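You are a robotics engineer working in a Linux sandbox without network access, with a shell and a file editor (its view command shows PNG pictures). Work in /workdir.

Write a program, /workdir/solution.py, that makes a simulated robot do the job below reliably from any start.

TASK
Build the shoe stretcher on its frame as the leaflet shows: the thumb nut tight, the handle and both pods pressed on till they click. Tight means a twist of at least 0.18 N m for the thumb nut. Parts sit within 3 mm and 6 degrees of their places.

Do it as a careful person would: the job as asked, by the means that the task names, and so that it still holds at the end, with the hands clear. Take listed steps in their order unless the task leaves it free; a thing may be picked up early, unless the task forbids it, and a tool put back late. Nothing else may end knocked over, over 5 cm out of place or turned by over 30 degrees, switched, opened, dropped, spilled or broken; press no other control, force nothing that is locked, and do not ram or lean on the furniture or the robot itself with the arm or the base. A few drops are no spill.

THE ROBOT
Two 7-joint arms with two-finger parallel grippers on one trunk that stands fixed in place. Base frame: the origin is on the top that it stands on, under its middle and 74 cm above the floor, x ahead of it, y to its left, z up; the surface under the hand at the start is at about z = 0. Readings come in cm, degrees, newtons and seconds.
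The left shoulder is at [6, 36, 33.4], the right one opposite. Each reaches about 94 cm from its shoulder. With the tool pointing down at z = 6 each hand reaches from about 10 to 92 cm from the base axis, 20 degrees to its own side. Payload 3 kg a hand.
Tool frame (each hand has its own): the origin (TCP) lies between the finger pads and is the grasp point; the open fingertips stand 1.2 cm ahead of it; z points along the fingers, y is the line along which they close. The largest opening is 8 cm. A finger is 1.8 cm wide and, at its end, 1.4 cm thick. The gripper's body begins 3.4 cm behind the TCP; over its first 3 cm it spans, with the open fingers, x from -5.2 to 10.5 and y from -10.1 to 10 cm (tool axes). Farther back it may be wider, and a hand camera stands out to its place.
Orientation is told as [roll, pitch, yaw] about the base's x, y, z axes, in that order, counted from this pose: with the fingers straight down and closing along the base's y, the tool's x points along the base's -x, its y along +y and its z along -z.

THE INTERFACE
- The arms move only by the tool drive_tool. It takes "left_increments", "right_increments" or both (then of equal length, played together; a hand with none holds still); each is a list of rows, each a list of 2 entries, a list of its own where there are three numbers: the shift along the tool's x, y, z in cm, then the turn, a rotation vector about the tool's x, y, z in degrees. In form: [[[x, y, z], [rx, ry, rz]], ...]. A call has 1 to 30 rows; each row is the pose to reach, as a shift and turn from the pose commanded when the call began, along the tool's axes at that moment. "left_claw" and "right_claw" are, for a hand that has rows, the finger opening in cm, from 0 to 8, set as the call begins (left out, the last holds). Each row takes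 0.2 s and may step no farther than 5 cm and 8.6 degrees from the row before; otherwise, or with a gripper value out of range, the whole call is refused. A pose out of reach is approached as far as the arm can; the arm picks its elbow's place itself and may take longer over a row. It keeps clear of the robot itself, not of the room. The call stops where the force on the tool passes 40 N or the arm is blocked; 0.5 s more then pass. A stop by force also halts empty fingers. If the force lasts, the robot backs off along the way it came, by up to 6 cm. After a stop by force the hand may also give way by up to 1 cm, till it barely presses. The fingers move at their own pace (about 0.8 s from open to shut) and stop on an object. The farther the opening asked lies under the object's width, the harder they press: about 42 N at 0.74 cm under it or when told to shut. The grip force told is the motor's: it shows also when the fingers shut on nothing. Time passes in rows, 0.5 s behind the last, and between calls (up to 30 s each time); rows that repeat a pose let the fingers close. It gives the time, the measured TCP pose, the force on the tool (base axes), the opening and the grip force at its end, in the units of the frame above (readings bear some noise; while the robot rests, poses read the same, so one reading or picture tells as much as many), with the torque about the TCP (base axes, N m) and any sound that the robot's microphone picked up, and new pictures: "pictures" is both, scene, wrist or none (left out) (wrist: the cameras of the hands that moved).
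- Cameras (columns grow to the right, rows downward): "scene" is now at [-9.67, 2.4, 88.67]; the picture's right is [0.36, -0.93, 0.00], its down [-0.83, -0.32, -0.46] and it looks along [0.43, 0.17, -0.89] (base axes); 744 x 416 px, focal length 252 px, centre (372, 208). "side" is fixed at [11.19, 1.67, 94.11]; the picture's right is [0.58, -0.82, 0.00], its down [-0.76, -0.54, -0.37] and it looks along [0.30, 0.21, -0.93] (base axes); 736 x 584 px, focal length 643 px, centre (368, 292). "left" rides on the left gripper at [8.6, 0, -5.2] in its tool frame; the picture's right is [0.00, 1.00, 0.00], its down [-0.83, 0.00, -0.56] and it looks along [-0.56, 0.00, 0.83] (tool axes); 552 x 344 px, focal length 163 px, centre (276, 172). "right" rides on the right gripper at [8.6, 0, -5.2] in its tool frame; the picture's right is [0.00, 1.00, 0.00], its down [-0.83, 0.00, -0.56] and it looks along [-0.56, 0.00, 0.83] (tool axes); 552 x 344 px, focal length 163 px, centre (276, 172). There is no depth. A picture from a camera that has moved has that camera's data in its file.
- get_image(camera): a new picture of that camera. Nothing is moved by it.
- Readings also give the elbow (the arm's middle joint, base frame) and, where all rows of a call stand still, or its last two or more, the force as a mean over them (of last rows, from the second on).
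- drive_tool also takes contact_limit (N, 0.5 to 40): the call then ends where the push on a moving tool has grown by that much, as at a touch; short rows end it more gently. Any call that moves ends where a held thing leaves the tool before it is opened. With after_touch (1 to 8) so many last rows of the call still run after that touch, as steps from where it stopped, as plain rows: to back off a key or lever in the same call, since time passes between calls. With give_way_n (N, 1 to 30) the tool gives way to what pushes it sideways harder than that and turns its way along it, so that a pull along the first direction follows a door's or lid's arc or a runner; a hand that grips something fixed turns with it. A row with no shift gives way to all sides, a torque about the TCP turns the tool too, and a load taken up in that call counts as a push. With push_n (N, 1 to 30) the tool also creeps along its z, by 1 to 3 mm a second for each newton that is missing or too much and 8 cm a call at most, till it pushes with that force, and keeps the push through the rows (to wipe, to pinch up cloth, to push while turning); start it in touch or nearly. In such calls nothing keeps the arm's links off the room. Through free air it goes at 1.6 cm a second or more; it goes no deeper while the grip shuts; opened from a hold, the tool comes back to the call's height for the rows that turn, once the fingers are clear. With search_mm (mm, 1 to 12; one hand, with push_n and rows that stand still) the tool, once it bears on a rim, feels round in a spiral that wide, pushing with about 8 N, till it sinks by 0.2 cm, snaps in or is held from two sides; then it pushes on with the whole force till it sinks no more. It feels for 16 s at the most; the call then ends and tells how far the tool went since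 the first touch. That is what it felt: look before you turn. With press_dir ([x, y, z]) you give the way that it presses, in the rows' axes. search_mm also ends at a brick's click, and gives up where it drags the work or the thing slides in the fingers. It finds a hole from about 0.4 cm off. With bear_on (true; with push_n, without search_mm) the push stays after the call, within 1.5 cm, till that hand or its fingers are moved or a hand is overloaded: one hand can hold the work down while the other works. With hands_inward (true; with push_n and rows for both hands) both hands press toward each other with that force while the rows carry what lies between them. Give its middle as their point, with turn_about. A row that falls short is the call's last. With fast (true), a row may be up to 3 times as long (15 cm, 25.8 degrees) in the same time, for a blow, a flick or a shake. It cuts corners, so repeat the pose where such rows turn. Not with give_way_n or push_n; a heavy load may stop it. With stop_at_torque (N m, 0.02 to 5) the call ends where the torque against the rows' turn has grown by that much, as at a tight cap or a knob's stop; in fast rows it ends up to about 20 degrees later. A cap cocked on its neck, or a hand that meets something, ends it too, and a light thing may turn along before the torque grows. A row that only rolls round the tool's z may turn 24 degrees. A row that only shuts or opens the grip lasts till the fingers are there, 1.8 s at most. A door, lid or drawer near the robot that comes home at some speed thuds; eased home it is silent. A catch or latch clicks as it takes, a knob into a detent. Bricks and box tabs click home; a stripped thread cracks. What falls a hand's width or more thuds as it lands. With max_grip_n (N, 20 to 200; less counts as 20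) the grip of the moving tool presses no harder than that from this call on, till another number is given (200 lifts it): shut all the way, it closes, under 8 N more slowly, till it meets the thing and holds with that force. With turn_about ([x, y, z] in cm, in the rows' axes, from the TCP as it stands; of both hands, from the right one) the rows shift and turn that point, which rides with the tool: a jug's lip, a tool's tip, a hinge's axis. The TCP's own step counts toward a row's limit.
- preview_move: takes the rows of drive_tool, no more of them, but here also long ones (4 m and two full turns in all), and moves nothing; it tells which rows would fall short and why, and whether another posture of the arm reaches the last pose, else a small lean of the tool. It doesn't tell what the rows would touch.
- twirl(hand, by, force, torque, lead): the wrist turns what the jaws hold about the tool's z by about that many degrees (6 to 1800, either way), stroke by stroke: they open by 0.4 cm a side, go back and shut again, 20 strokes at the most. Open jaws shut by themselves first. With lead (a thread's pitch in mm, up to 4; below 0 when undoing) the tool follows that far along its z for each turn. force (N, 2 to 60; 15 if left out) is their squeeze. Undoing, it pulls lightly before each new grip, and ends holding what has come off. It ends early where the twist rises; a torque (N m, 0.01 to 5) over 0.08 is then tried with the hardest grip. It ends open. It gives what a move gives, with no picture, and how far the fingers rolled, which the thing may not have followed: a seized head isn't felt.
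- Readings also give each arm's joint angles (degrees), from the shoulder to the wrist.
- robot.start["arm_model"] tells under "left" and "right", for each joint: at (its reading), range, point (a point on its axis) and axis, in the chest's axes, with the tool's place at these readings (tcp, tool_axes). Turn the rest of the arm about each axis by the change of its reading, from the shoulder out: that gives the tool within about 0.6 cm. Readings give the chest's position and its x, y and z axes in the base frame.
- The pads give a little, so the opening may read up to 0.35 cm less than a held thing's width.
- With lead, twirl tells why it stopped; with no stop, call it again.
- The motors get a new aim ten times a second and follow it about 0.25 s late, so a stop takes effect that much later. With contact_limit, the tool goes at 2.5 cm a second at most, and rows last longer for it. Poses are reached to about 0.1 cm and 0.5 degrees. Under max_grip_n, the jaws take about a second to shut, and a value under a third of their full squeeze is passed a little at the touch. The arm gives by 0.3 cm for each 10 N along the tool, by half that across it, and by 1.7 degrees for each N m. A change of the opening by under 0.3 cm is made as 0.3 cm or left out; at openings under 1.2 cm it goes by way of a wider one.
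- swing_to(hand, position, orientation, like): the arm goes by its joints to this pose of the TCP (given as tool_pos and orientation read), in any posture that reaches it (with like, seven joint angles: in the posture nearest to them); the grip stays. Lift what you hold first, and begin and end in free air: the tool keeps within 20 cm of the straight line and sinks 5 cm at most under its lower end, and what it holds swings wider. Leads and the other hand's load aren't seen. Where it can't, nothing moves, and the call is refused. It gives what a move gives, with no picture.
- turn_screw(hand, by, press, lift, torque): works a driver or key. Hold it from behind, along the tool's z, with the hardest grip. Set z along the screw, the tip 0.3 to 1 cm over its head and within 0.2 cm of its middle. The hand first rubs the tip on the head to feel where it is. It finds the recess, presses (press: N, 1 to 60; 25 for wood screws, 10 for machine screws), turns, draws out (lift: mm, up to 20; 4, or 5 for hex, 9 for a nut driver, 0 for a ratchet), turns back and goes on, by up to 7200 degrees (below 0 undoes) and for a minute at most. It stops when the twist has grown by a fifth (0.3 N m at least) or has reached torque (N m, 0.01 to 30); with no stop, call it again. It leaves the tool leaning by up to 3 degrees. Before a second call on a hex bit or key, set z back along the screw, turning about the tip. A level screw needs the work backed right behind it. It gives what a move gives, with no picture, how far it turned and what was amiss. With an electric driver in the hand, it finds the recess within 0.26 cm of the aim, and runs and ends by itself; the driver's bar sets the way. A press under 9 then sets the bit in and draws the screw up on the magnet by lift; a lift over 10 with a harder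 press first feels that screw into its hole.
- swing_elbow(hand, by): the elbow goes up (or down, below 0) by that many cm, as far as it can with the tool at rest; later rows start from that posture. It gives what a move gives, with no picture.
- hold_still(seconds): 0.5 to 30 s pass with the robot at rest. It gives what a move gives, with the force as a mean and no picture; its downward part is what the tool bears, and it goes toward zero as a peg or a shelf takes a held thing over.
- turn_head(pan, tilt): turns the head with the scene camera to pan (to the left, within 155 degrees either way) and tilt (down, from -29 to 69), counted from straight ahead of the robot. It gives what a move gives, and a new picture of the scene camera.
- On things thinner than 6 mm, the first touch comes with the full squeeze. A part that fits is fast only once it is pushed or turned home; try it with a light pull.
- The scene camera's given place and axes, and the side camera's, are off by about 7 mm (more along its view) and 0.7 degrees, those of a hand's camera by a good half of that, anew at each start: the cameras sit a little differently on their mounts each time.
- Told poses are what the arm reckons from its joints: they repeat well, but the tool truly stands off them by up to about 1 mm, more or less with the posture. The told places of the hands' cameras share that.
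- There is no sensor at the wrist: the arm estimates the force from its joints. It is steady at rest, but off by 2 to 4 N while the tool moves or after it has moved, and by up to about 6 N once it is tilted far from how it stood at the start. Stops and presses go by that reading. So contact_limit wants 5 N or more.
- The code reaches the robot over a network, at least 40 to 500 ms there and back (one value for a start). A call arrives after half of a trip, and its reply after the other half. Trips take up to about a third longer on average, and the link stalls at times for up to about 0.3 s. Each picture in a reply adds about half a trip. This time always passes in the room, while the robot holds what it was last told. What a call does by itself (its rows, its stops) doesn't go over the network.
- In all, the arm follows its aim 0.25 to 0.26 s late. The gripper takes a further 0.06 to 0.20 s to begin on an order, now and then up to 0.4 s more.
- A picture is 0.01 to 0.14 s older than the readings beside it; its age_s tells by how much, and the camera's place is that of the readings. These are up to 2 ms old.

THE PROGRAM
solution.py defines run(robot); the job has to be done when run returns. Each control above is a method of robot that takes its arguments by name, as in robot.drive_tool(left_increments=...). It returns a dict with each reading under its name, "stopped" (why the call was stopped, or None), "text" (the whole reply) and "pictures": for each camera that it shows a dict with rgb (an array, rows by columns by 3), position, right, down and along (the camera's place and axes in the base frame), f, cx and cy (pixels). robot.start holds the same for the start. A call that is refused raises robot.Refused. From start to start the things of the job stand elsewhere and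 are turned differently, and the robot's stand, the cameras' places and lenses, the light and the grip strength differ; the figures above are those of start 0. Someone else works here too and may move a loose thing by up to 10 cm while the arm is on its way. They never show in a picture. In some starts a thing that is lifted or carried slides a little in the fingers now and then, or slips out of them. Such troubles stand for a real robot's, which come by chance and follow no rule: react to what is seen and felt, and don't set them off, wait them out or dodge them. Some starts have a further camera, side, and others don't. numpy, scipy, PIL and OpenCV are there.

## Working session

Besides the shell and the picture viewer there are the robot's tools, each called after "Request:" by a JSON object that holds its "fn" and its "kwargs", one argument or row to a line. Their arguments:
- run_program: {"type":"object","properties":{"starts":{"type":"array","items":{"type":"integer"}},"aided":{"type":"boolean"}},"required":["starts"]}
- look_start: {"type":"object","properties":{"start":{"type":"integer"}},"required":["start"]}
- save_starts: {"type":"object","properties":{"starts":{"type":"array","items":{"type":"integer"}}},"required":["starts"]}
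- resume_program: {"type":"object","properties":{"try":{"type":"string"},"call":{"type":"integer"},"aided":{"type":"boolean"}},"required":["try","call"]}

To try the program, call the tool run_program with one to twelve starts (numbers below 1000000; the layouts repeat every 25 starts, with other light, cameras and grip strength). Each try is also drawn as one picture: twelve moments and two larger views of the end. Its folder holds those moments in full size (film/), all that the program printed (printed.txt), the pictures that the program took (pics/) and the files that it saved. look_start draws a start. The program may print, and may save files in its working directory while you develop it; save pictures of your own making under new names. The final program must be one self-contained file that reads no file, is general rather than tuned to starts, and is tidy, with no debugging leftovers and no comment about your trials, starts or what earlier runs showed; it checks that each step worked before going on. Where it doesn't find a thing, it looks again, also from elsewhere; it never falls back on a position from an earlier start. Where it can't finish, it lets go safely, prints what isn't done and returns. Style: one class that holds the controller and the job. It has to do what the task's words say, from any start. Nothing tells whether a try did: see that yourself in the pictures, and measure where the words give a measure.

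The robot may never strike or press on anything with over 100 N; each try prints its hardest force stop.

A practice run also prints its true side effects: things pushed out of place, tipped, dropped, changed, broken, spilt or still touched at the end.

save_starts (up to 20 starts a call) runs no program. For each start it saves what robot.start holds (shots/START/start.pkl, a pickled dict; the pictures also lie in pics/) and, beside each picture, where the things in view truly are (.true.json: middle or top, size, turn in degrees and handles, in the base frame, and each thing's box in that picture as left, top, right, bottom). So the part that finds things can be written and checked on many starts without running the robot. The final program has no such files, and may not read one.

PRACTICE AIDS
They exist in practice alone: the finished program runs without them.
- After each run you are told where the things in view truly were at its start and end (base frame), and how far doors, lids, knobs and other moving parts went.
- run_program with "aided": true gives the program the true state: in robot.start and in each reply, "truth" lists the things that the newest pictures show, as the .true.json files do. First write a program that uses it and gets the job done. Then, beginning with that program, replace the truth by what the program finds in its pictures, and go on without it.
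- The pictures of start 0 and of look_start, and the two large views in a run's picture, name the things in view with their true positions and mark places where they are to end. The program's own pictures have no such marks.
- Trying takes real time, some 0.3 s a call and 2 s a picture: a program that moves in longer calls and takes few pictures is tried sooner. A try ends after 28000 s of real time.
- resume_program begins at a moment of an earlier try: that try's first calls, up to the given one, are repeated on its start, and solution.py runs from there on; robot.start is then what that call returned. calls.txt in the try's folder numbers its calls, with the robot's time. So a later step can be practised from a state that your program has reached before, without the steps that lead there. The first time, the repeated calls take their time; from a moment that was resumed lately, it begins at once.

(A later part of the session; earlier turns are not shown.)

```bash
cd /workdir; cat src/h_job.py
```

```text
# ---------------------------------------------------------------- the robot at work

SURVEY = ((-16, -2, 19, 0), (2, -2, 14, 0), (24, -2, 19, 0), (29, -1, 19, -90), (3, -1, 14, -90), (-15, -1, 19, -90),
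          (-14, -4, 19, -179), (0, 1, 14, -179), (22, -1, 19, -179))
PROBES = ((0, 0), (0, 0), (0.17, 0), (-0.17, 0), (0, 0.17), (0, -0.17))
SEATED = 0.22
SHOWN = 0.37


class Fitter:
    """Drives the arms through the job, one at a time. A step that goes wrong raises RuntimeError and is tried afresh."""

    def __init__(self, robot):
        self.robot, self.state = robot, robot.start
        self.arms = [arm_of(robot.start, hand) for hand in ("left", "right")]
        self.world = {}
        self.lost = set(PARTS)
        self.mounted = []
        self.held = None
        self.clicks = 0
        self.misses, self.doubts = Counter(), Counter()
        self.rng = np.random.default_rng(0)

    # ------------------------------------------------------------ moving

    def reading(self, key):
        return self.state[f"{self.arm.hand}_{key}"]

    @property
    def tool(self):
        return tool_pose(self.reading("tool_pos"), *self.reading("orientation"))

    @property
    def joints(self):
        return np.array([self.reading("joint angles")], float)

    @property
    def opening(self):
        return self.reading("opening")

    @property
    def load(self):
        return carry(self.held.pose, SHAPES[self.held.name].hull) if self.held else NO_LOAD

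    def ground(self):
        return terrain(self.world, self.held and self.held.name)

    def note(self, state):
        """Takes in a reply: counts clicks and notices a part that has slipped."""
        self.state = state
        self.clicks += any(word in str(state.get("heard")) for word in ("snap", "click"))
        if self.held and (self.opening < 0.3 or "left the tool" in (state["stopped"] or "")):
            name = self.held.name
            self.arm.mishaps[id(self.held.grip)] += 1
            self.world[name], self.held = self.tool @ self.held.pose, None
            self.lost.add(name)
            raise RuntimeError(f"the {name} slipped out of the fingers")

    def drive(self, path, opening=None, **options):
        """Plays poses as rows and tells whether all of them were played."""
        if opening is not None:
            options[f"{self.arm.hand}_claw"] = float(np.clip(opening, 0, 8))
        for first in range(0, len(path), 20):
            rows = [step_of(inv(self.tool) @ T).reshape(2, 3).tolist() for T in path[first:first + 20]]
            self.note(self.robot.drive_tool(**{f"{self.arm.hand}_increments": rows}, **options))
            if self.state["stopped"] or any("out of reach" in key for key in self.state):
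                return False
        return True

    def move(self, *goals, **options):
        return self.drive(through(self.tool, *goals), **options)

    def ease(self, goal, force=8, step=0.35):
        """Moves gently and stops at a touch."""
        return self.drive(line(self.tool, goal, step, 2), contact_limit=force)

    def set_fingers(self, opening):
        self.drive([self.tool], opening)

    def travel(self, goal, ahead=(), opening=None, hint=np.zeros((0, 7))):
        """Goes to a pose clear of everything, in a posture from which the poses ahead can be followed."""
        ground = self.ground()
        for _ in range(3):
            now = leeway(self.arm, ground, self.joints)[0]
            for way in ways(ground, self.tool, goal, max(self.opening, opening or 0), self.load):
                least, joints = follow(self.arm, ground, self.joints, through(self.tool, *way, goal))
                if least[0] > min(0, now - 0.2) and follow(self.arm, ground, joints, ahead)[0] > 0:
                    if way[0][2, 3] > self.tool[2, 3] + 0.3:
                        self.move(way[0])
                    if self.move(*way[1:], goal, opening=opening):
                        return
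                    break
            if not self.swing(ground, *arrivals(self.arm, ground, goal, ahead, hint)):
                break
            if self.move(*way_out(self.arm, ground, goal, self.load)[::-1], goal, opening=opening):
                return
        raise RuntimeError("no way to a pose was found")

    def swing(self, ground, ends, leeways):
        """Swings the arm, high over the table, into one of some postures; tells whether it got there."""
        for tried in range(min(len(ends) + 1, 4) if len(ends) else 0):
            self.drive(way_out(self.arm, ground, self.tool, self.load))
            for stops in islice(swings(self.arm, ground, self.joints[0], ends, leeways), tried, tried + 1):
                with suppress(self.robot.Refused):
                    for joints, tool in zip(stops, forward(self.arm, stops)[0]):
                        angles = Rotation.from_matrix((tool @ DOWN)[:3, :3]).as_euler("xyz", degrees=True)
                        self.note(self.robot.swing_to(hand=self.arm.hand, position=tool[:3, 3].tolist(),
                                                      orientation=angles.tolist(), like=joints.tolist()))
                    return True
        return False

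    def park(self):
        parked = np.array([PARKED[self.arm.hand]], float)
        if not self.swing(self.ground(), parked, np.zeros(1)):
            self.travel(forward(self.arm, parked)[0][0])

    def use(self, arm):
        if arm is not self.arm:
            self.park()
            self.arm = arm

    def visit(self, goals, onward, opening):
        """Takes an arm to one of some poses, from which it can go on by a shift; gives that pose."""
        ground = self.ground()
        for arm in sorted(self.arms, key=lambda arm: arm is not self.arm):
            costs = cramp(arm, ground, goals, opening, opening) + [apart(self.tool, goal)[1] / 45 for goal in goals]
            for goal in goals[np.argsort(costs)[:min(np.isfinite(costs).sum(), 5)]]:
                ahead = through(goal, shifted(goal, onward))
                if len(arrivals(arm, ground, goal, ahead, self.joints)[0]):
                    with suppress(RuntimeError):
                        self.use(arm)
                        self.travel(goal, ahead, opening)
                        return goal
        raise RuntimeError("no arm gets to a place")

    # ------------------------------------------------------------ looking

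    def look(self):
        picture = self.robot.get_image(camera=self.arm.hand)["pictures"][self.arm.hand]
        return make_view(picture, self.tool, self.opening, self.arm.mount)

    def search(self, name, views, area, hints=(), loose=0):
        """Looks for a thing in an area of the pictures and notes it if it is there."""
        others = {other: T for other, T in self.world.items() if other not in self.lost}
        groups = stance_groups(name, name in self.world, loose)
        candidates = [T for group in groups for T in guesses(SHAPES[name], group, views, area, loose, self.rng)]
        score, T = sighting(name, [*hints, *candidates], views, others)
        if score > FOUND:
            self.world[name] = T
            self.lost.discard(name)
        return score > FOUND

    def survey_poses(self):
        x, y = self.world["frame"][:2, 3]
        return [tool_pose((x + dx, y + dy, z), yaw=max(yaw, np.degrees(np.arctan2(y + dy - 36, x + dx - 6)) - 200))
                for dy, dx, z, yaw in SURVEY]

    def bench(self):
        return self.world["frame"][:2, 3] + ((-29, -27), (29, 38))

    def survey(self):
        """Finds the frame, sets the cameras right by it and finds the parts round it."""
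        left, right = self.arms
        self.arm = right
        self.move(at_height(self.tool, 36), forward(right, np.array([PARKED["right"]]))[0][0])
        self.arm = left
        for y in (22, 45, 0):
            self.move(tool_pose((36, y, 32)))
            if self.search("frame", [self.look()], ((15, y - 42), (55, y + 42))):
                break
        else:
            raise RuntimeError("the frame was not found")
        views = []
        for tool in self.survey_poses():
            self.move(tool)
            views.append(self.look())
        _, self.world["frame"], left.mount = calibrate(self.world["frame"], views, left.mount)
        views += self.calibrate_right()
        for name in (*HALVES, "heel", "spindle", "wheel", "nut", "yoke", "handle", *SOCKETS):
            hints = {"handle": [at_height(self.world["spindle"] @ pose((-13.75, 0, 0)), 2.58)] if "spindle" in self.world else [],
                     "yoke": [at_height(self.world["wheel"] @ pose(yaw=yaw) @ pose((6.4, 0, 0)), 1.75) for yaw in (0, 180)]
                     if "wheel" in self.world else []}
            any(self.search(name, views, self.bench(), hints.get(name, ())) for _ in range(3))
        for holder, name in (("rest", "spindle"), ("board", "yoke")):
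            if name in self.world:
                self.world[holder] = at_height(self.world[name], 0)

    def calibrate_right(self):
        """Sets the right hand's camera right and gives its pictures. That arm stays unused if it can't see the frame well."""
        frame, right, views = self.world["frame"], self.arms.pop(), []
        if norm(frame[:2, 3] - right.base) < 75:
            self.use(right)
            for yaw in (-90, 0, 90, 170):
                with suppress(RuntimeError):
                    self.travel(tool_pose((*frame[:2, 3] - (0, 3), 15), yaw=yaw))
                    views.append(self.look())
        if len(views) > 2:
            fit, _, right.mount = calibrate(frame, views, right.mount)
            if fit > 0.55:
                self.arms.append(right)
                return views
        self.use(self.arms[0])
        return []

    def find(self, name):
        """Looks for a part round the place where it was last, and then all over the bench."""
        views = []
        if name in self.world:
            centre = carry(self.world[name], SHAPES[name].centre)
            seat = nearest_seat(name, self.world[name], self.world["frame"])
            hints = [self.world[name]]
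            for yaw in heading(self.tool @ DOWN) + np.array([0, -90, 90, 180]):
                with suppress(RuntimeError):
                    self.travel(lookout(self.ground(), centre, yaw), opening=8)
                    views.append(self.look())
                    if norm((seat[:3, 3] - centre)[:2]) < 8:
                        hints.append(seated_seen(name, seat, self.world, views[-1])[1])
                    if len(views) > 1 and self.search(name, views, (centre - 13, centre + 13), hints, int(len(views) > 2)):
                        return
        self.use(self.arms[0])
        for tool in self.survey_poses():
            with suppress(RuntimeError):
                self.travel(tool)
                views.append(self.look())
        if not any(self.search(name, views, self.bench(), loose=loose) for loose in (0, 0, 1, 1)):
            raise RuntimeError(f"the {name} was not found")

    def measure(self):
        """The pose of the held part and that of its seat, both from one picture."""
        held, view = self.held, self.look()
        held.support, self.world[held.name] = held_seen(held.name, self.tool @ held.pose, self.world, view)
        held.pose = inv(self.tool) @ self.world[held.name]
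        frame = assembly_seen(self.world, self.mounted, view)
        return self.world[held.name], nearest_seat(held.name, self.world[held.name], frame)

    def check(self, name):
        """How far a part that was let go still is from its seat. The frame has play in its tray, so its pose is kept up."""
        view = self.look()
        frame = assembly_seen(self.world, self.mounted, view)
        seat = nearest_seat(name, self.world[name], frame)
        score, T = seated_seen(name, seat, self.world, view)
        if score < SHOWN:
            self.lost.add(name)
            raise RuntimeError(f"the {name} does not show on its seat")
        self.world[name] = T
        level = at_height(pose(frame[:3, 3], yaw=heading(frame)), 0)
        motion = self.world["frame"] @ nudge(step_of(inv(self.world["frame"]) @ level) / 2) @ inv(self.world["frame"])
        self.world.update({other: motion @ self.world[other] for other in ("frame", *self.mounted)})
        return lag(name, T, seat, way_of(name, self.world))

    # ------------------------------------------------------------ taking and putting down

    def approach(self, name, move):
        """Hovers over a part, makes sure that it still lies as the move has it, and gives the tool pose that meets it."""
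        hover = backed(move.take)
        self.use(move.arm)
        self.travel(hover, through(hover, move.take) + move.path, move.grip.opening, move.postures)
        seen = still_there(name, self.world, self.look(), 0.15 + 0.08 * self.doubts[name], self.rng)
        if seen is None:
            self.doubts[name] += 1
            self.lost.add(name)
            raise RuntimeError(f"the {name} is no longer where it was seen")
        self.world[name] = min(seen @ PARTS[name].alike, key=lambda T: apart(T @ move.grip.tool, move.take)[1])
        take = self.world[name] @ move.grip.tool
        shift, turn = apart(take, move.take)
        if shift > 0.6 or turn > 12:
            raise RuntimeError(f"the {name} lies otherwise than it seemed to")
        self.move(backed(take, 3))
        return take

    def shove(self, name, move):
        start, slide = self.approach(name, move), move.put[:3, 3] - move.take[:3, 3]
        self.lost.add(name)
        if self.ease(start):
            self.ease(shifted(start, slide), 12)
            self.world[name] = move.end
            self.move(shifted(self.tool, -0.4 * unit(slide)))
        self.back_out()

    def pick(self, name, move):
        take, grip = self.approach(name, move), move.grip
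        if self.ease(take, 10) or apart(self.tool, take)[0] < 0.35:
            self.set_fingers(0)
        if abs(self.opening - grip.width) > 0.7 or self.opening < 0.3:
            self.set_fingers(grip.opening)
            self.back_out()
            self.arm.mishaps[id(grip)] += 1
            self.lost.add(name)
            raise RuntimeError(f"the {name} did not come between the fingers")
        _, T = best_fit(name, [take @ grip.holds], self.look(), self.world, (0.15, 0.15, 0.04, 1.5, 1.5, 4), None)
        self.held = Record(name=name, grip=grip, origin=take @ grip.holds, pose=inv(self.tool) @ T)

    def let_go(self, gap):
        name = self.held.name
        self.world[name], self.held = self.tool @ self.held.pose, None
        self.set_fingers(self.opening + gap)

    def back_out(self):
        self.drive(line(self.tool, backed(self.tool), 1.2, 2))

    def put_down(self, end):
        name = self.held.name
        self.travel(raised(end @ inv(self.held.pose), 2), [end @ inv(self.held.pose)])
        self.measure()
        put = end @ inv(self.held.pose)
        self.move(raised(put, 1))
        self.ease(raised(put, -0.05))
        self.let_go(1.2)
        self.back_out()
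        self.world[name] = end

    def put_back(self):
        """Puts the held part down where it was taken or, failing that, on whatever lies under it."""
        name = self.held.name
        self.arm.mishaps[id(self.held.grip)] += 1
        self.lost.add(name)
        with suppress(RuntimeError):
            self.put_down(self.held.origin)
        if self.held:
            self.ease(raised(self.tool, -carry(self.tool, self.load)[:, 2].min()))
            self.let_go(1.2)
            self.back_out()

    # ------------------------------------------------------------ mounting

    def aim(self, name, way, aside):
        """Brings the held part in line with its seat, just before it meets anything; gives its lag.

        Tiny moves stick, so each correction comes with a run-up.
        """
        item = PARTS[name]
        for remaining in range(4, -1, -1):
            T, seat = self.measure()
            if apart(self.held.pose, self.held.grip.holds)[1] > 20 or self.held.support < SHOWN:
                raise RuntimeError(f"the {name} has turned in the fingers")
            goal = shifted(seat, aside - way * (item.gate + GATE_GAP))
            miss = carry(goal, item.lead) - carry(T, item.lead)
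            straight = apart(T, goal)[1] < item.lax
            if not remaining or (straight and norm(np.cross(miss, way)) < 0.07 and abs(miss @ way) < 0.3):
                return lag(name, T, seat, way)
            tool = shifted(self.tool, miss) if straight else goal @ inv(self.held.pose)
            self.move(shifted(tool, -way * RUN_UP), tool)

    def advance(self, name, way, distance, force, step):
        """Moves the held part along its way till it touches; gives its lag."""
        self.ease(shifted(self.tool, way * distance), force, step)
        return lag(name, *self.measure(), way)

    def insert(self, name, move):
        """Brings the held part onto its pins or into its hole, and on as far as it goes under a light push."""
        item, way = PARTS[name], way_of(name, self.world)
        before = shifted(move.put, -way * (item.gate + GATE_GAP + RUN_UP - item.drop))
        self.travel(before, through(before, move.put))
        inside = item.gate - item.entry
        for _ in range(4):
            probe = np.insert(PROBES[self.misses[name] % len(PROBES)], np.abs(item.way).argmax(), 0)
            left = self.aim(name, way, self.world["frame"][:3, :3] @ probe)
            if name == "handle":
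                self.push(way, 18, search_mm=3)
                left = lag(name, *self.measure(), way)
            else:
                left = self.advance(name, way, left - inside, 7, 0.15)
            if inside + 0.25 < left < item.gate - 0.12:
                left = self.advance(name, way, left - inside, 13, 0.15)
            if left < inside + 0.25:
                break
            self.misses[name] += 1
            self.move(shifted(self.tool, -way * (item.gate + GATE_GAP + RUN_UP - left)))
        else:
            raise RuntimeError(f"the {name} would not go on")
        for force in (9, 14):
            if left > item.drop + 0.15 and name not in ("nut", *SOCKETS):
                left = self.advance(name, way, left - item.drop, force, 0.3)

    def shake_down(self, name):
        """Swings a toe half to and fro between the open fingers till it finds its short pin."""
        middle = self.tool
        for reach in (0.5, 0.9):
            if self.check(name) > 0.5:
                for side in (1, -1, 0):
                    self.ease(middle @ pose((0, side * reach, 0)), 7, 0.15)

    def push(self, way, force=30, **options):
        self.drive([self.tool] * 15, push_n=force, press_dir=(way @ self.tool[:3, :3]).tolist(), **options)

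    def press(self, name):
        """Presses a part home with the shut fingers; tells whether it clicked."""
        way, clicks = way_of(name, self.world), self.clicks
        seat = seat_of(name, self.world)
        point = carry(seat, PARTS[name].press) - way * lag(name, self.world[name], seat, way)
        level = abs(way[2]) < 0.5
        touch = point + (0.6 * UP - 0.95 * way if level else 1.2 * UP)
        start = self.visit(np.array([tool_pose(touch - 2 * way, yaw=heading(self.world["frame"]) + yaw)
                                     for yaw in range(0, 360, 180 if level else 30)]), 2.5 * way, 0)
        self.ease(shifted(start, 2.1 * way))
        if name in CLICKING:
            self.push(way)
        else:
            self.ease(shifted(self.tool, way * PARTS[name].gate), 15)
        self.move(start, raised(start, 2))
        return self.clicks > clicks

    def tighten(self):
        """Turns the nut, which is between the fingers, down its stud till it is tight."""
        over = seat_of("nut", self.world)[:2, 3]
        for _ in range(8):
            self.note(self.robot.twirl(hand=self.arm.hand, by=720, force=20, torque=0.3, lead=1.0))
            if "torque asked" in self.state["text"]:
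                return True
            if self.opening < 1:
                break
            self.move(tool_pose((*over, self.tool[2, 3]), yaw=heading(self.tool @ DOWN)))
        return False

    def mount(self, name, move):
        """Mounts the held part and lets go of it; tells whether it is fast by now."""
        clicks = self.clicks
        self.insert(name, move)
        if name == "handle" and self.clicks == clicks:
            self.push(way_of(name, self.world))
        fast = name not in CLICKING or self.clicks > clicks
        if name == "nut":
            self.world[name], self.held = self.tool @ self.held.pose, None
            fast = self.tighten()
        elif name in HALVES:
            self.let_go(0.5)
            self.shake_down(name)
        else:
            self.let_go(0.7)
        self.back_out()
        return fast

    def finish(self, name, fast):
        """Presses or turns a part that is on its way till it sits fast on its seat."""
        for _ in range(4):
            if self.check(name) < SEATED and fast:
                self.world[name] = nearest_seat(name, self.world[name], self.world["frame"])
                self.mounted.append(name)
                return
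            if name == "nut":
                grip = PARTS[name].grips[0]
                goal = self.visit(backed(self.world[name] @ PARTS[name].alike @ grip.tool), -4.5 * UP, grip.opening)
                self.ease(backed(goal, -4.5))
                fast = self.tighten()
                self.back_out()
            else:
                fast = self.press(name) or fast
        self.lost.add(name)
        raise RuntimeError(f"the {name} would not go home")

    # ------------------------------------------------------------ the job

    def carry_out(self, name, move):
        """Shoves a part, or takes it and mounts it or puts it down elsewhere. If that fails, it goes back where it was."""
        if move.kind == "shove":
            return self.shove(name, move)
        self.pick(name, move)
        try:
            if move.kind == "mount":
                self.finish(name, self.mount(name, move))
            else:
                self.put_down(move.end)
        finally:
            if self.held:
                self.put_back()
        if move.kind == "right":
            self.lost.add(name)

    def bring_on(self, name):
        if name in self.lost:
            self.find(name)
        if engaged(name, self.world):
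            self.finish(name, name not in ("nut", *CLICKING))
        elif move := next_move(self.arms, name, self.world):
            self.carry_out(name, move)
        else:
            self.lost.add(name)
            raise RuntimeError(f"there is no way to take the {name}")

    def make_room(self, name):
        """Takes a part out of a place that the assembly would wall in."""
        for _ in range(4):
            try:
                if name in self.lost:
                    self.find(name)
                if move := early_move(self.arms, name, self.world):
                    self.carry_out(name, move)
                if not move or move.kind == "stage":
                    return
            except RuntimeError as trouble:
                print(f"Trying again: {trouble}.")

    def work(self):
        self.survey()
        for name in ("heel", "nut", *SOCKETS):
            self.make_room(name)
        for name in ORDER:
            for _ in range(12):
                try:
                    self.bring_on(name)
                except RuntimeError as trouble:
                    print(f"Trying again: {trouble}.")
                if name in self.mounted:
                    break
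            else:
                raise RuntimeError(f"the {name} could not be mounted")

    def run(self):
        try:
            self.work()
        except (RuntimeError, self.robot.Refused) as trouble:
            print(f"Stopped: {trouble}.")
        with suppress(RuntimeError, self.robot.Refused):
            if "frame" in self.world:
                self.drive(way_out(self.arm, self.ground(), self.tool))
        missing = [name for name in ORDER if name not in self.mounted]
        print(f"Not done: {', '.join(missing)}." if missing else "The shoe stretcher is built.")


def run(robot):
    Fitter(robot).run()
```

```bash
cd /workdir; cat src/f_plan.py
```

```text
# ---------------------------------------------------------------- keeping clear

CELL = 0.25
SPOTS = np.mgrid[-15:95:CELL, -70:115:CELL].transpose(1, 2, 0)
MAST = np.float32(100 * (norm(SPOTS - (1.6, 0.8), axis=2) < 5))
TRUNK = np.maximum(MAST, 42 * (norm(np.abs(SPOTS - (6, 0)) - (0, 36), axis=2) < 7.8))
HOME = {"left": (15, -20, 0, 135, 0, 65, -45), "right": (-15, -20, 0, 135, 0, 65, -45)}
PARKED = {"left": (-25, -33, -30, 142, -17, 68, -45), "right": (-42, -31, 13, 144, 8, 66, -33)}
NO_LOAD = np.zeros((0, 3))

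HAND = np.concatenate([skin(faces(rings)[0], 0.9)[0] for rings in (
    box(-2.2, 2.2, -10.2, 10.2, -4.4, -3.4), box(-3.2, 3.2, -10.2, 10.2, -10, -4.4), box(-5.2, -3.2, -1.6, 1.6, -9, -4.4),
    box(3.2, 7.2, -1.6, 1.6, -9, -5), box(7.2, 10.5, -1.6, 1.6, -8, -4.2), lathe([(4.6, -20), (4.6, -10)]))]
    + [np.linspace((x, -y, z), (x, y, z), 17) for x, y, z in
       ((-2.2, 10.2, -3.4), (2.2, 10.2, -3.4), (-3.2, 10.2, -4.4), (3.2, 10.2, -4.4), (-5.2, 1.6, -4.4), (10.5, 1.6, -4.2))])
FINGERS = np.concatenate([np.r_[skin(faces(rings)[0], 0.35)[0], rings[0]] for rings in fingers(0)])


def finger_points(opening):
    return FINGERS + np.outer(np.repeat([-0.5, 0.5], len(FINGERS) // 2), (0, opening, 0))


def cells(points):
    index = np.clip(np.round((points[..., :2] - SPOTS[0, 0]) / CELL).astype(int), 0, np.subtract(SPOTS.shape[:2], 1))
    return index[..., 0], index[..., 1]


def relief(things, heights=0):
    """A map of heights with some things on it."""
    heights = np.zeros(SPOTS.shape[:2], np.float32) + np.float32(heights)
    for name, T in things.items():
        points = carry(T, SHAPES[name].cloud)
        np.maximum.at(heights, cells(points), np.float32(points[:, 2]))
    return Record(heights=heights, grown={}, for_arm=cv2.dilate(np.maximum(heights, MAST), disc(6)))


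def terrain(world, without=None):
    """The relief of the things, of the leaflet behind the frame and of the work places on both sides, but for where a part lies."""
    along, across = carry(inv(world["frame"]), np.insert(SPOTS, 2, 0, axis=2))[..., :2].transpose(2, 0, 1)
    leaflets = np.clip(1.4 * (across - 18.3), 0, 27) * ((np.abs(along + 2.2) < 21.5) | (along > 31) | (along < -44))
    neighbours = np.select([along < -56, along < -45, along > 29.5], [7, 1.5, 2.4], 0)
    for name in PARTS.keys() & world.keys():
        centre = carry(world[name], SHAPES[name].centre)
        if neighbours[cells(centre + np.outer((-1, 1), (0, SHAPES[name].radius, 0)))].any():
            neighbours[norm(SPOTS - centre[:2], axis=2) < SHAPES[name].radius + 2] = 0
    return relief({name: T for name, T in world.items() if name != without}, np.maximum(leaflets, neighbours))


def disc(radius):
    reach = int(radius / CELL)
    return np.uint8(np.hypot(*np.mgrid[-reach:reach + 1, -reach:reach + 1]) <= reach + 0.3)


def headroom(ground, tools, points, aside):
    """For each tool pose, how high points that ride with it stay over all that lies within aside of them."""
    if aside not in ground.grown:
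        ground.grown[aside] = np.maximum(cv2.dilate(ground.heights, disc(aside)), TRUNK)
    points = carry(tools, points)
    return (points[..., 2] - ground.grown[aside][cells(points)]).min(1)


def cramp(arm, ground, tools, width, opening, allowance=0):
    """A cost for how tightly the hand fits at each tool pose; infinite where it doesn't."""
    cost = np.full(len(tools), np.inf)
    wrist = norm(tools[:, :2, 3] - 25 * tools[:, :2, 2] - arm.base, axis=1)
    rows = np.flatnonzero((tools[:, 2, 2] < -0.15) & (wrist > 24) & (wrist < 79))
    rows = rows[tools[rows, 2, 3] - 3.4 * tools[rows, 2, 2] > 10 * np.abs(tools[rows, 2, 1])]
    tips = np.r_[finger_points(width), finger_points(opening)]
    for price, finger_gap, hand_gap in ((6, 0, 0.25), (3, 0.25, 0.5), (1, 0.25, 1), (0, 0.5, 1.5)):
        rows = rows[headroom(ground, tools[rows], HAND, hand_gap) > 0.15 + hand_gap / 2]
        rows = rows[headroom(ground, tools[rows], tips, finger_gap * (not allowance)) > 0.04 - allowance]
        cost[rows] = price + 8 * np.abs(tools[rows, 2, 1]) + np.maximum(0, np.abs(wrist[rows] - 52) - 22) / 2
    return cost


def leeway(arm, ground, joints):
    """For rows of joint angles, about how many cm the arm is from its limits, from itself and from the room."""
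    column, limb = arm_balls(arm, joints)
    own = norm(column[:, :, None] - limb[:, None], axis=3) - COLUMN_RADII[:, None] - LIMB_RADII
    room = limb[:, :9, 2] - LIMB_RADII[:9] - ground.for_arm[cells(limb[:, :9])]
    limits = np.minimum(joints - arm.low, arm.high - joints) / 4 - 0.4
    return np.minimum.reduce([own.min((1, 2)), room.min(1), limits.min(1)])


def follow(arm, ground, joints, path):
    """For each posture, the least leeway while the tool follows a path (below zero where it can't) and the last angles."""
    least, joints = np.full(len(joints), 3.0), joints.copy()
    for tool in path:
        rows = np.flatnonzero(least > -1)
        if not len(rows):
            break
        joints[rows], there = inverse(arm, tool, joints[rows], 4)
        least[rows] = np.where(there, np.minimum(least[rows], leeway(arm, ground, joints[rows])), -9)
    return least, joints


def ways(ground, A, B, opening, load=NO_LOAD):
    """Paths from over A to over B that stay as low as the hand and its load allow, the plainest first."""
    yaw = (heading(B @ pose(yaw=90)) - heading(A @ pose(yaw=90)) + 180) % 360 - 180
    tilt = step_of(inv(A) @ pose(yaw=-yaw) @ B)[3:]
    shift = B[:3, 3] - A[:3, 3]
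    points = np.r_[HAND, finger_points(opening), load]
    for turn_at, turn in product((None, 0.5, 1, 0), [yaw] + [yaw - np.copysign(360, yaw)] * int(abs(yaw) > 30)):
        corners = np.array([(0, 0), (1, 1)] if turn_at is None else [(0, 0), (turn_at, 0), (turn_at, 1), (1, 1)], float)
        steps = (np.diff(corners, axis=0) * (norm(shift) / 3, (abs(turn) + norm(tilt)) / 8)).max(1)
        marks = np.r_[0, np.cumsum(steps + 1e-6)]
        at = np.linspace(0, marks[-1], 2 * int(np.ceil(marks[-1])) + 1)
        moved, turned = (np.interp(at, marks, share)[:, None] for share in corners.T)
        path = np.tile(A, (len(at), 1, 1))
        path[:, :3, :3] = (Rotation.from_euler("z", turned * turn, degrees=True).as_matrix() @ A[:3, :3]
                           @ Rotation.from_rotvec(turned * tilt, degrees=True).as_matrix())
        path[:, :3, 3] += moved * shift
        needed = path[:, 2, 3] + np.maximum(0, 0.9 - headroom(ground, path, points, 1.25))
        gaps = np.abs(np.subtract.outer(np.arange(len(at)), np.arange(len(at))))
        path[:, 2, 3] = (needed - 1.2 * np.maximum(gaps - 2, 0)).max(1)
        if path[:, 2, 3].max() < max(A[2, 3], B[2, 3], 25) + 1:
            yield list(path[::2])


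def through(*poses):
    """Rows along straight lines through poses, the first left out."""
    return [row for A, B in zip(poses, poses[1:]) for row in line(A, B, 4.5, 8.4)]


def backed(tool, distance=4.5):
    return tool @ pose((0, 0, -distance))


def way_out(arm, ground, tool, load=NO_LOAD):
    """Rows from a tool pose up into free air, away from the shoulder and the mast where these are near."""
    outward = np.r_[tool[:2, 3] - arm.base, 0]
    top = shifted(at_height(tool, max(tool[2, 3], 25)), unit(outward) * max(0, 38 - norm(outward)))
    top[0, 3] = max(top[0, 3], 32)
    return through(tool, *next(ways(ground, tool, top, 8, load), []), top)


def lookout(ground, place, yaw):
    """A tool pose from which the camera sees a place well."""
    tool = tool_pose((*place[:2], max(place[2] + 11, 15)), yaw=yaw) @ pose((2, 0, 0))
    return raised(tool, np.clip(1.5 - headroom(ground, tool[None], HAND, 1.25)[0], 0, 15))


def arrivals(arm, ground, goal, ahead, hint):
    """Postures in free air that suit going down to a goal and on from there, and how much leeway each of them leaves."""
    joints = np.r_[postures(arm, goal), hint]
    coming, tops = follow(arm, ground, joints, [goal, *way_out(arm, ground, goal)])
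    least = np.minimum(coming, follow(arm, ground, joints, ahead)[0]).clip(max=1.5)
    return tops[least > 0], least[least > 0]


def swings(arm, ground, joints, ends, leeways):
    """Rows of postures that lead through free air to one of the ends, in short steps; the best first."""
    def clear(before, after):
        sweep = np.linspace(before, after, 16)
        return headroom(ground, forward(arm, sweep)[0], HAND, 1.25).min() > 5 and leeway(arm, ground, sweep).min() > -0.5

    for via, end in product(([], [HOME[arm.hand]]), ends[np.argsort(norm(ends - joints, axis=1) / 300 - leeways)]):
        stops = np.array([joints, *via, end])
        if all(map(clear, stops, stops[1:])):
            yield np.concatenate([np.linspace(before, after, 2 + int(np.abs(after - before)[:6].max() / 45))[1:]
                                  for before, after in zip(stops, stops[1:])])


# ---------------------------------------------------------------- choosing a move

STAGING_COST = 4
SHOVING_COST = 6.5


def workable(arm, ground, moves, ways_of):
    """The best of some moves that the arm can make in one go, with its path and the postures that it may begin in."""
    known, best, tried = {}, None, 0

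    def usable(tool):
        key = tool.round(2).tobytes()
        if key not in known:
            joints = postures(arm, tool)
            least = follow(arm, ground, joints, [tool, backed(tool), *way_out(arm, ground, backed(tool))])[0]
            least *= headroom(ground, np.array([backed(tool, 2), backed(tool)]), HAND, 0.25).min() > 0.2
            known[key] = joints[least > 0.3], least[least > 0.3]
        return known[key]

    for move in sorted(moves, key=lambda move: move.cost):
        if move.cost == np.inf or len(known) > 70 or tried > 14 or (best and move.cost > best.cost - 0.5):
            break
        if len(usable(move.take)[0]) and len(usable(move.put)[0]):
            tried += 1
            for way in ways_of(move):
                move.path = through(move.take, *way, move.put, backed(move.put)) + way_out(arm, ground, backed(move.put))
                joints, least = usable(move.take)
                least = np.minimum(least, follow(arm, ground, joints, move.path)[0])
                if least.max() > 0.3:
                    move.cost += 4 * max(0, 1.2 - least.max())
                    move.arm, move.postures = arm, joints[least > 0.3]
                    best = move if not best or move.cost < best.cost else best
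                    break
    return best


def carrying(ground, name, run_in):
    """Gives the ways of a move that lifts a part; run_in leads to its last pose."""
    def ways_of(move):
        before = shifted(move.put, -run_in)
        return ([*way, before] for way in ways(ground, move.take, before, move.grip.width, carry(move.grip.holds, SHAPES[name].hull)))

    return ways_of


def turns_between(takes, puts):
    return np.degrees(np.arccos(np.clip((np.einsum("aij,bij->ab", takes[:, :3, :3], puts[:, :3, :3]) - 1) / 2, -1, 1)))


def placing_move(arm, name, world, ends, run_in, kind):
    """Takes a part by one of its grips and brings it to one of the poses ends."""
    item, ground, mounting, moves = PARTS[name], terrain(world, name), kind == "mount", []
    for grip in item.grips:
        if grip.firm or not mounting:
            takes, puts = world[name] @ item.alike @ grip.tool, ends @ grip.tool
            take_costs = cramp(arm, ground, takes, grip.width, grip.opening)
            if np.isfinite(take_costs).any():
                put_costs = cramp(arm, ground, puts, grip.width, grip.width + 0.8, grip.proud * mounting)
                costs = grip.cost + 2 * arm.mishaps[id(grip)] + take_costs[:, None] + put_costs + turns_between(takes, puts) / 90
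                moves += [Record(kind=kind, cost=costs[i, j], grip=grip, take=takes[i], put=puts[j], end=ends[j])
                          for i, j in np.argwhere(np.isfinite(costs))]
    return workable(arm, ground, moves, carrying(ground, name, run_in))


def seat_of(name, world):
    return world["frame"] @ PARTS[name].seat


def cheapest(moves, good_enough):
    """The best of some moves, or the first that is good enough; they are worked out only as far as needed."""
    best = None
    for move in filter(None, moves):
        best = move if not best or move.cost < best.cost else best
        if best.cost < good_enough:
            break
    return best


def mounting_move(arms, name, world):
    item = PARTS[name]
    ends = raised(seat_of(name, world), item.drop) @ item.alike
    run_in = way_of(name, world) * (item.gate + GATE_GAP + RUN_UP - item.drop)
    return cheapest((placing_move(arm, name, world, ends, run_in, "mount") for arm in arms), 2.5)


def roomy_spots(arm, name, world):
    """Places on the table to put a part down, the roomiest near by first."""
    heights = np.maximum(terrain(world, name).heights, TRUNK)
    heights[np.abs(SPOTS[..., 1] - world["frame"][1, 3]) > 34] += 1
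    low, high = (cv2.distanceTransform(np.uint8(heights < top), cv2.DIST_L2, 5) * CELL for top in (0.1, 4.5))
    merit = (np.minimum(low - SHAPES[name].radius, 5) + np.minimum(high, 14) / 2 - norm(SPOTS - world[name][:2, 3], axis=2) / 12
             - np.maximum(np.abs(norm(SPOTS - arm.base, axis=2) - 50) - 18, 0) / 2 - np.maximum(18 - SPOTS[..., 0], 0))
    for _ in range(3):
        spot = SPOTS.reshape(-1, 2)[merit.argmax()]
        yield np.r_[spot, 0]
        merit[norm(SPOTS - spot, axis=2) < 12] = -99


def staging_move(arm, arms, name, world, later):
    """A move to a roomy place from which the part can be mounted in the later world; its cost counts both."""
    stance = shifted(PARTS[name].stances[-1], -SHAPES[name].centre * (1, 1, 0))
    for spot in roomy_spots(arm, name, world):
        ends = np.array([pose(spot, yaw=yaw) @ stance for yaw in range(0, 360, 20)])
        while len(ends) and (move := placing_move(arm, name, world, ends, -2 * UP, "stage")):
            if then := mounting_move(arms, name, {**later, name: move.end}):
                move.cost += then.cost + STAGING_COST
                return move
            ends = ends[[apart(end, move.end)[1] > 50 for end in ends]]
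    return None


def lean_from(name, T, stance):
    """The angle by which a part leans out of a stance, and the direction that would be up in it."""
    ups = PARTS[name].alike[:, :3, :3] @ stance[2, :3] @ T[:3, :3].T
    return np.degrees(np.arccos(ups[:, 2].max().clip(-1, 1))), ups[ups[:, 2].argmax()]


def toppled(name, T):
    return lean_from(name, T, PARTS[name].stances[-1])[0] > 20


def release(name, holds, stance):
    """The cost and the pose, over the origin, in which to let go of a held part so that it settles into a stance."""
    shape, best = SHAPES[name], (np.inf, None)
    height = carry(stance, shape.centre)[2]
    for lean in range(-75, 76, 5):
        end = tool_pose((0, 0, 0), pitch=lean) @ holds
        tilt, up = lean_from(name, end, stance)
        if tilt < (33 if height < 3 else 8):
            end, tilt = (levelled(end, up, UP), 0) if tilt < 8 else (end, tilt)
            end = shifted(end, -carry(end, shape.centre))
            tool = end @ inv(holds)
            end = raised(end, -np.r_[carry(end, shape.hull), carry(tool, HAND) - 0.4, carry(tool, FINGERS) - 0.1][:, 2].min())
            cost = (tilt + 40 * max(carry(end, shape.centre)[2] - height, 0)) / 4 + abs(lean) / 45
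            best = min(best, (cost, end), key=lambda option: option[0])
    return best


def pinches(name, T):
    """Grips that serve to set a fallen part right. The fingers close level, which turns the part square to them."""
    spun, alone = T @ PARTS[name].alike, relief({name: T})
    goals = [PARTS[name].stances[-1]] + [stance for stance in FALLEN[name].poses[:1] if lean_from(name, T, stance)[0] > 45]
    for point, axis, width in FALLEN[name].pinches:
        slopes = np.abs(spun[:, 2, axis])
        for lying in spun[slopes < min(slopes.min() + 0.1, 0.75)][:12]:
            across, centre = lying[:3, axis], carry(lying, point)
            squared = levelled(lying @ pose(point), across, unit(across * (1, 1, 0))) @ pose(np.negative(point))
            opening = min(width + 1.4 + 4 * abs(across[2]), 8)
            for lean, yaw, lift in product(range(-50, 51, 10), (-90, 90), (0, 0.35, 0.7, 1)):
                tool = tool_pose(centre + lift * UP, pitch=lean, yaw=np.degrees(np.arctan2(across[1], across[0])) + yaw)
                if headroom(alone, tool[None], np.r_[HAND, finger_points(opening)], 0)[0] > 0:
                    for detour, goal in enumerate(goals):
                        cost, end = release(name, inv(tool) @ squared, goal)
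                        if cost < 15:
                            yield Record(tool=inv(T) @ tool, holds=inv(tool) @ squared, width=width, opening=opening, end=end,
                                         cost=cost + 10 * detour + 2 * lift + 6 * abs(across[2]))


def righting_move(arm, name, world, grips):
    """Turns a part that has fallen over back into its stance, or part of the way there."""
    T, ground = world[name], terrain(world, name)
    costs = np.array([grip.cost + cramp(arm, ground, (T @ grip.tool)[None], grip.width, grip.opening)[0] / 3 for grip in grips])

    def moves_to(spot):
        for i in np.argsort(costs)[:40]:
            take, ends = T @ grips[i].tool, np.array([pose(spot, yaw=yaw) @ grips[i].end for yaw in range(0, 360, 30)])
            puts = ends @ inv(grips[i].holds)
            totals = costs[i] + cramp(arm, ground, puts, grips[i].width, grips[i].width + 1.2) / 3 + turns_between(take[None], puts)[0] / 90
            yield from (Record(kind="right", cost=cost, grip=grips[i], take=take, put=put, end=end) for cost, put, end in zip(totals, puts, ends))

    return cheapest((workable(arm, ground, moves_to(spot), carrying(ground, name, -2 * UP)) for spot in roomy_spots(arm, name, world)), np.inf)


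def prods(name, T, bearing):
    """Tool poses with the fingertips just behind a part, and their grips. Spread fingers keep it from turning."""
    shape, alone, way = SHAPES[name], relief({name: T}), pose(yaw=bearing)[:3, 0]
    hull = carry(T, shape.hull)
    length, breadth = np.ptp(hull @ way), np.ptp(hull @ np.cross(UP, way))
    spread = min(0.35 * breadth, 5)
    for (opening, yaw), lean, share in product(((spread, 0), (spread, 180), *product([0], range(0, 360, 90))), LEANS, (0.1, 0.4)):
        tool, tips = tool_pose(carry(T, shape.centre), pitch=lean, yaw=bearing + yaw), finger_points(opening)
        tool = raised(tool, 0.1 + share * hull[:, 2].max() - carry(tool, tips)[:, 2].min())
        row = np.array([shifted(tool, -way * back) for back in np.arange(shape.radius + 5, 0, -0.25)])
        if first := np.argmax(headroom(alone, row, tips, 0.5) < 0.05):
            cost = abs(lean) / 20 + 2 * share + length / breadth + (0 if opening else shape.radius / 2)
            yield row[first - 1], Record(tool=inv(T) @ row[first - 1], opening=opening, cost=cost)


def taking_costs(arms, ground, poses, grips, alike):
    """How hard it is to get hold of a part at each of some poses."""
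    spun = (poses[:, None] @ alike).reshape(-1, 4, 4)
    costs = [grip.cost + cramp(arm, ground, spun @ grip.tool, grip.width, grip.opening) for arm, grip in product(arms, grips)]
    return np.min(costs, 0).reshape(len(poses), -1).min(1)


def shoving_move(arms, name, world, grips, alike):
    """Slides a part that lies on the table to where one of some grips can take it."""
    shape, T, moves = SHAPES[name], world[name], {arm.hand: [] for arm in arms}
    ground, whole = terrain(world, name), terrain(world)
    for bearing in range(0, 360, 30) if carry(T, shape.hull)[:, 2].min() < 0.25 else ():
        slides = np.outer(np.arange(1, 17), pose(yaw=bearing)[:3, 0])
        ends = np.array([shifted(T, slide) for slide in slides])
        ends = ends[:np.cumprod(headroom(ground, ends, shape.hull, 0) > -0.2).sum()]
        starts = [(cramp(arm, whole, take[None], grip.opening, grip.opening)[0], arm, take, grip)
                  for (take, grip), arm in product(prods(name, T, bearing) if len(ends) > 3 else (), arms)]
        starts = [start for start in starts if start[0] < np.inf]
        if not starts:
            continue
        costs = taking_costs(arms, ground, ends, grips, alike) + 3 * (headroom(ground, ends, shape.hull, 1.25) < -0.2)
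        costs = np.maximum.reduce([costs[1:-2], costs[2:-1], costs[3:]]) + np.arange(2, len(ends) - 1) / 3
        for k, (tight, arm, take, grip) in product(2 + np.argsort(costs)[:min(np.isfinite(costs).sum(), 3)], starts):
            path = np.array([shifted(take, slide) for slide in slides[:k + 2]])
            cost = costs[k - 2] + grip.cost + max(tight, *cramp(arm, ground, path, grip.opening, grip.opening))
            moves[arm.hand].append(Record(kind="shove", cost=SHOVING_COST + cost, grip=grip, take=take, put=path[-1], end=ends[k]))
    return cheapest((workable(arm, ground, moves[arm.hand], lambda move: [[]]) for arm in arms), 0)


def next_move(arms, name, world):
    """Mounts a part, or first brings it somewhere better."""
    def moves():
        yield mounting_move(arms, name, world)
        yield from (staging_move(arm, arms, name, world, world) for arm in arms)

    best = cheapest(moves(), STAGING_COST + 3)
    if best and best.cost < SHOVING_COST + 6:
        return best
    if not toppled(name, world[name]):
        return cheapest([best, shoving_move(arms, name, world, PARTS[name].grips, PARTS[name].alike)], 0)
    if not best and (grips := list(pinches(name, world[name]))):
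        return cheapest((righting_move(arm, name, world, grips) for arm in arms), 0) or shoving_move(arms, name, world, grips[::3], UPRIGHT)
    return best


def early_move(arms, name, world):
    """A move that gets a part out of a place that the parts before it would wall in, if it lies in one."""
    later = {**world, **{other: seat_of(other, world) for other in ORDER[:ORDER.index(name)]}}
    late = next_move(arms, name, later)
    if late and late.cost < 2.5 * STAGING_COST:
        return None
    early = cheapest((staging_move(arm, arms, name, world, later) for arm in arms), 2.5 * STAGING_COST)
    if not early and not late:
        return shoving_move(arms, name, world, PARTS[name].grips, PARTS[name].alike)
    return early if early and (not late or early.cost < late.cost - 2) else None
```

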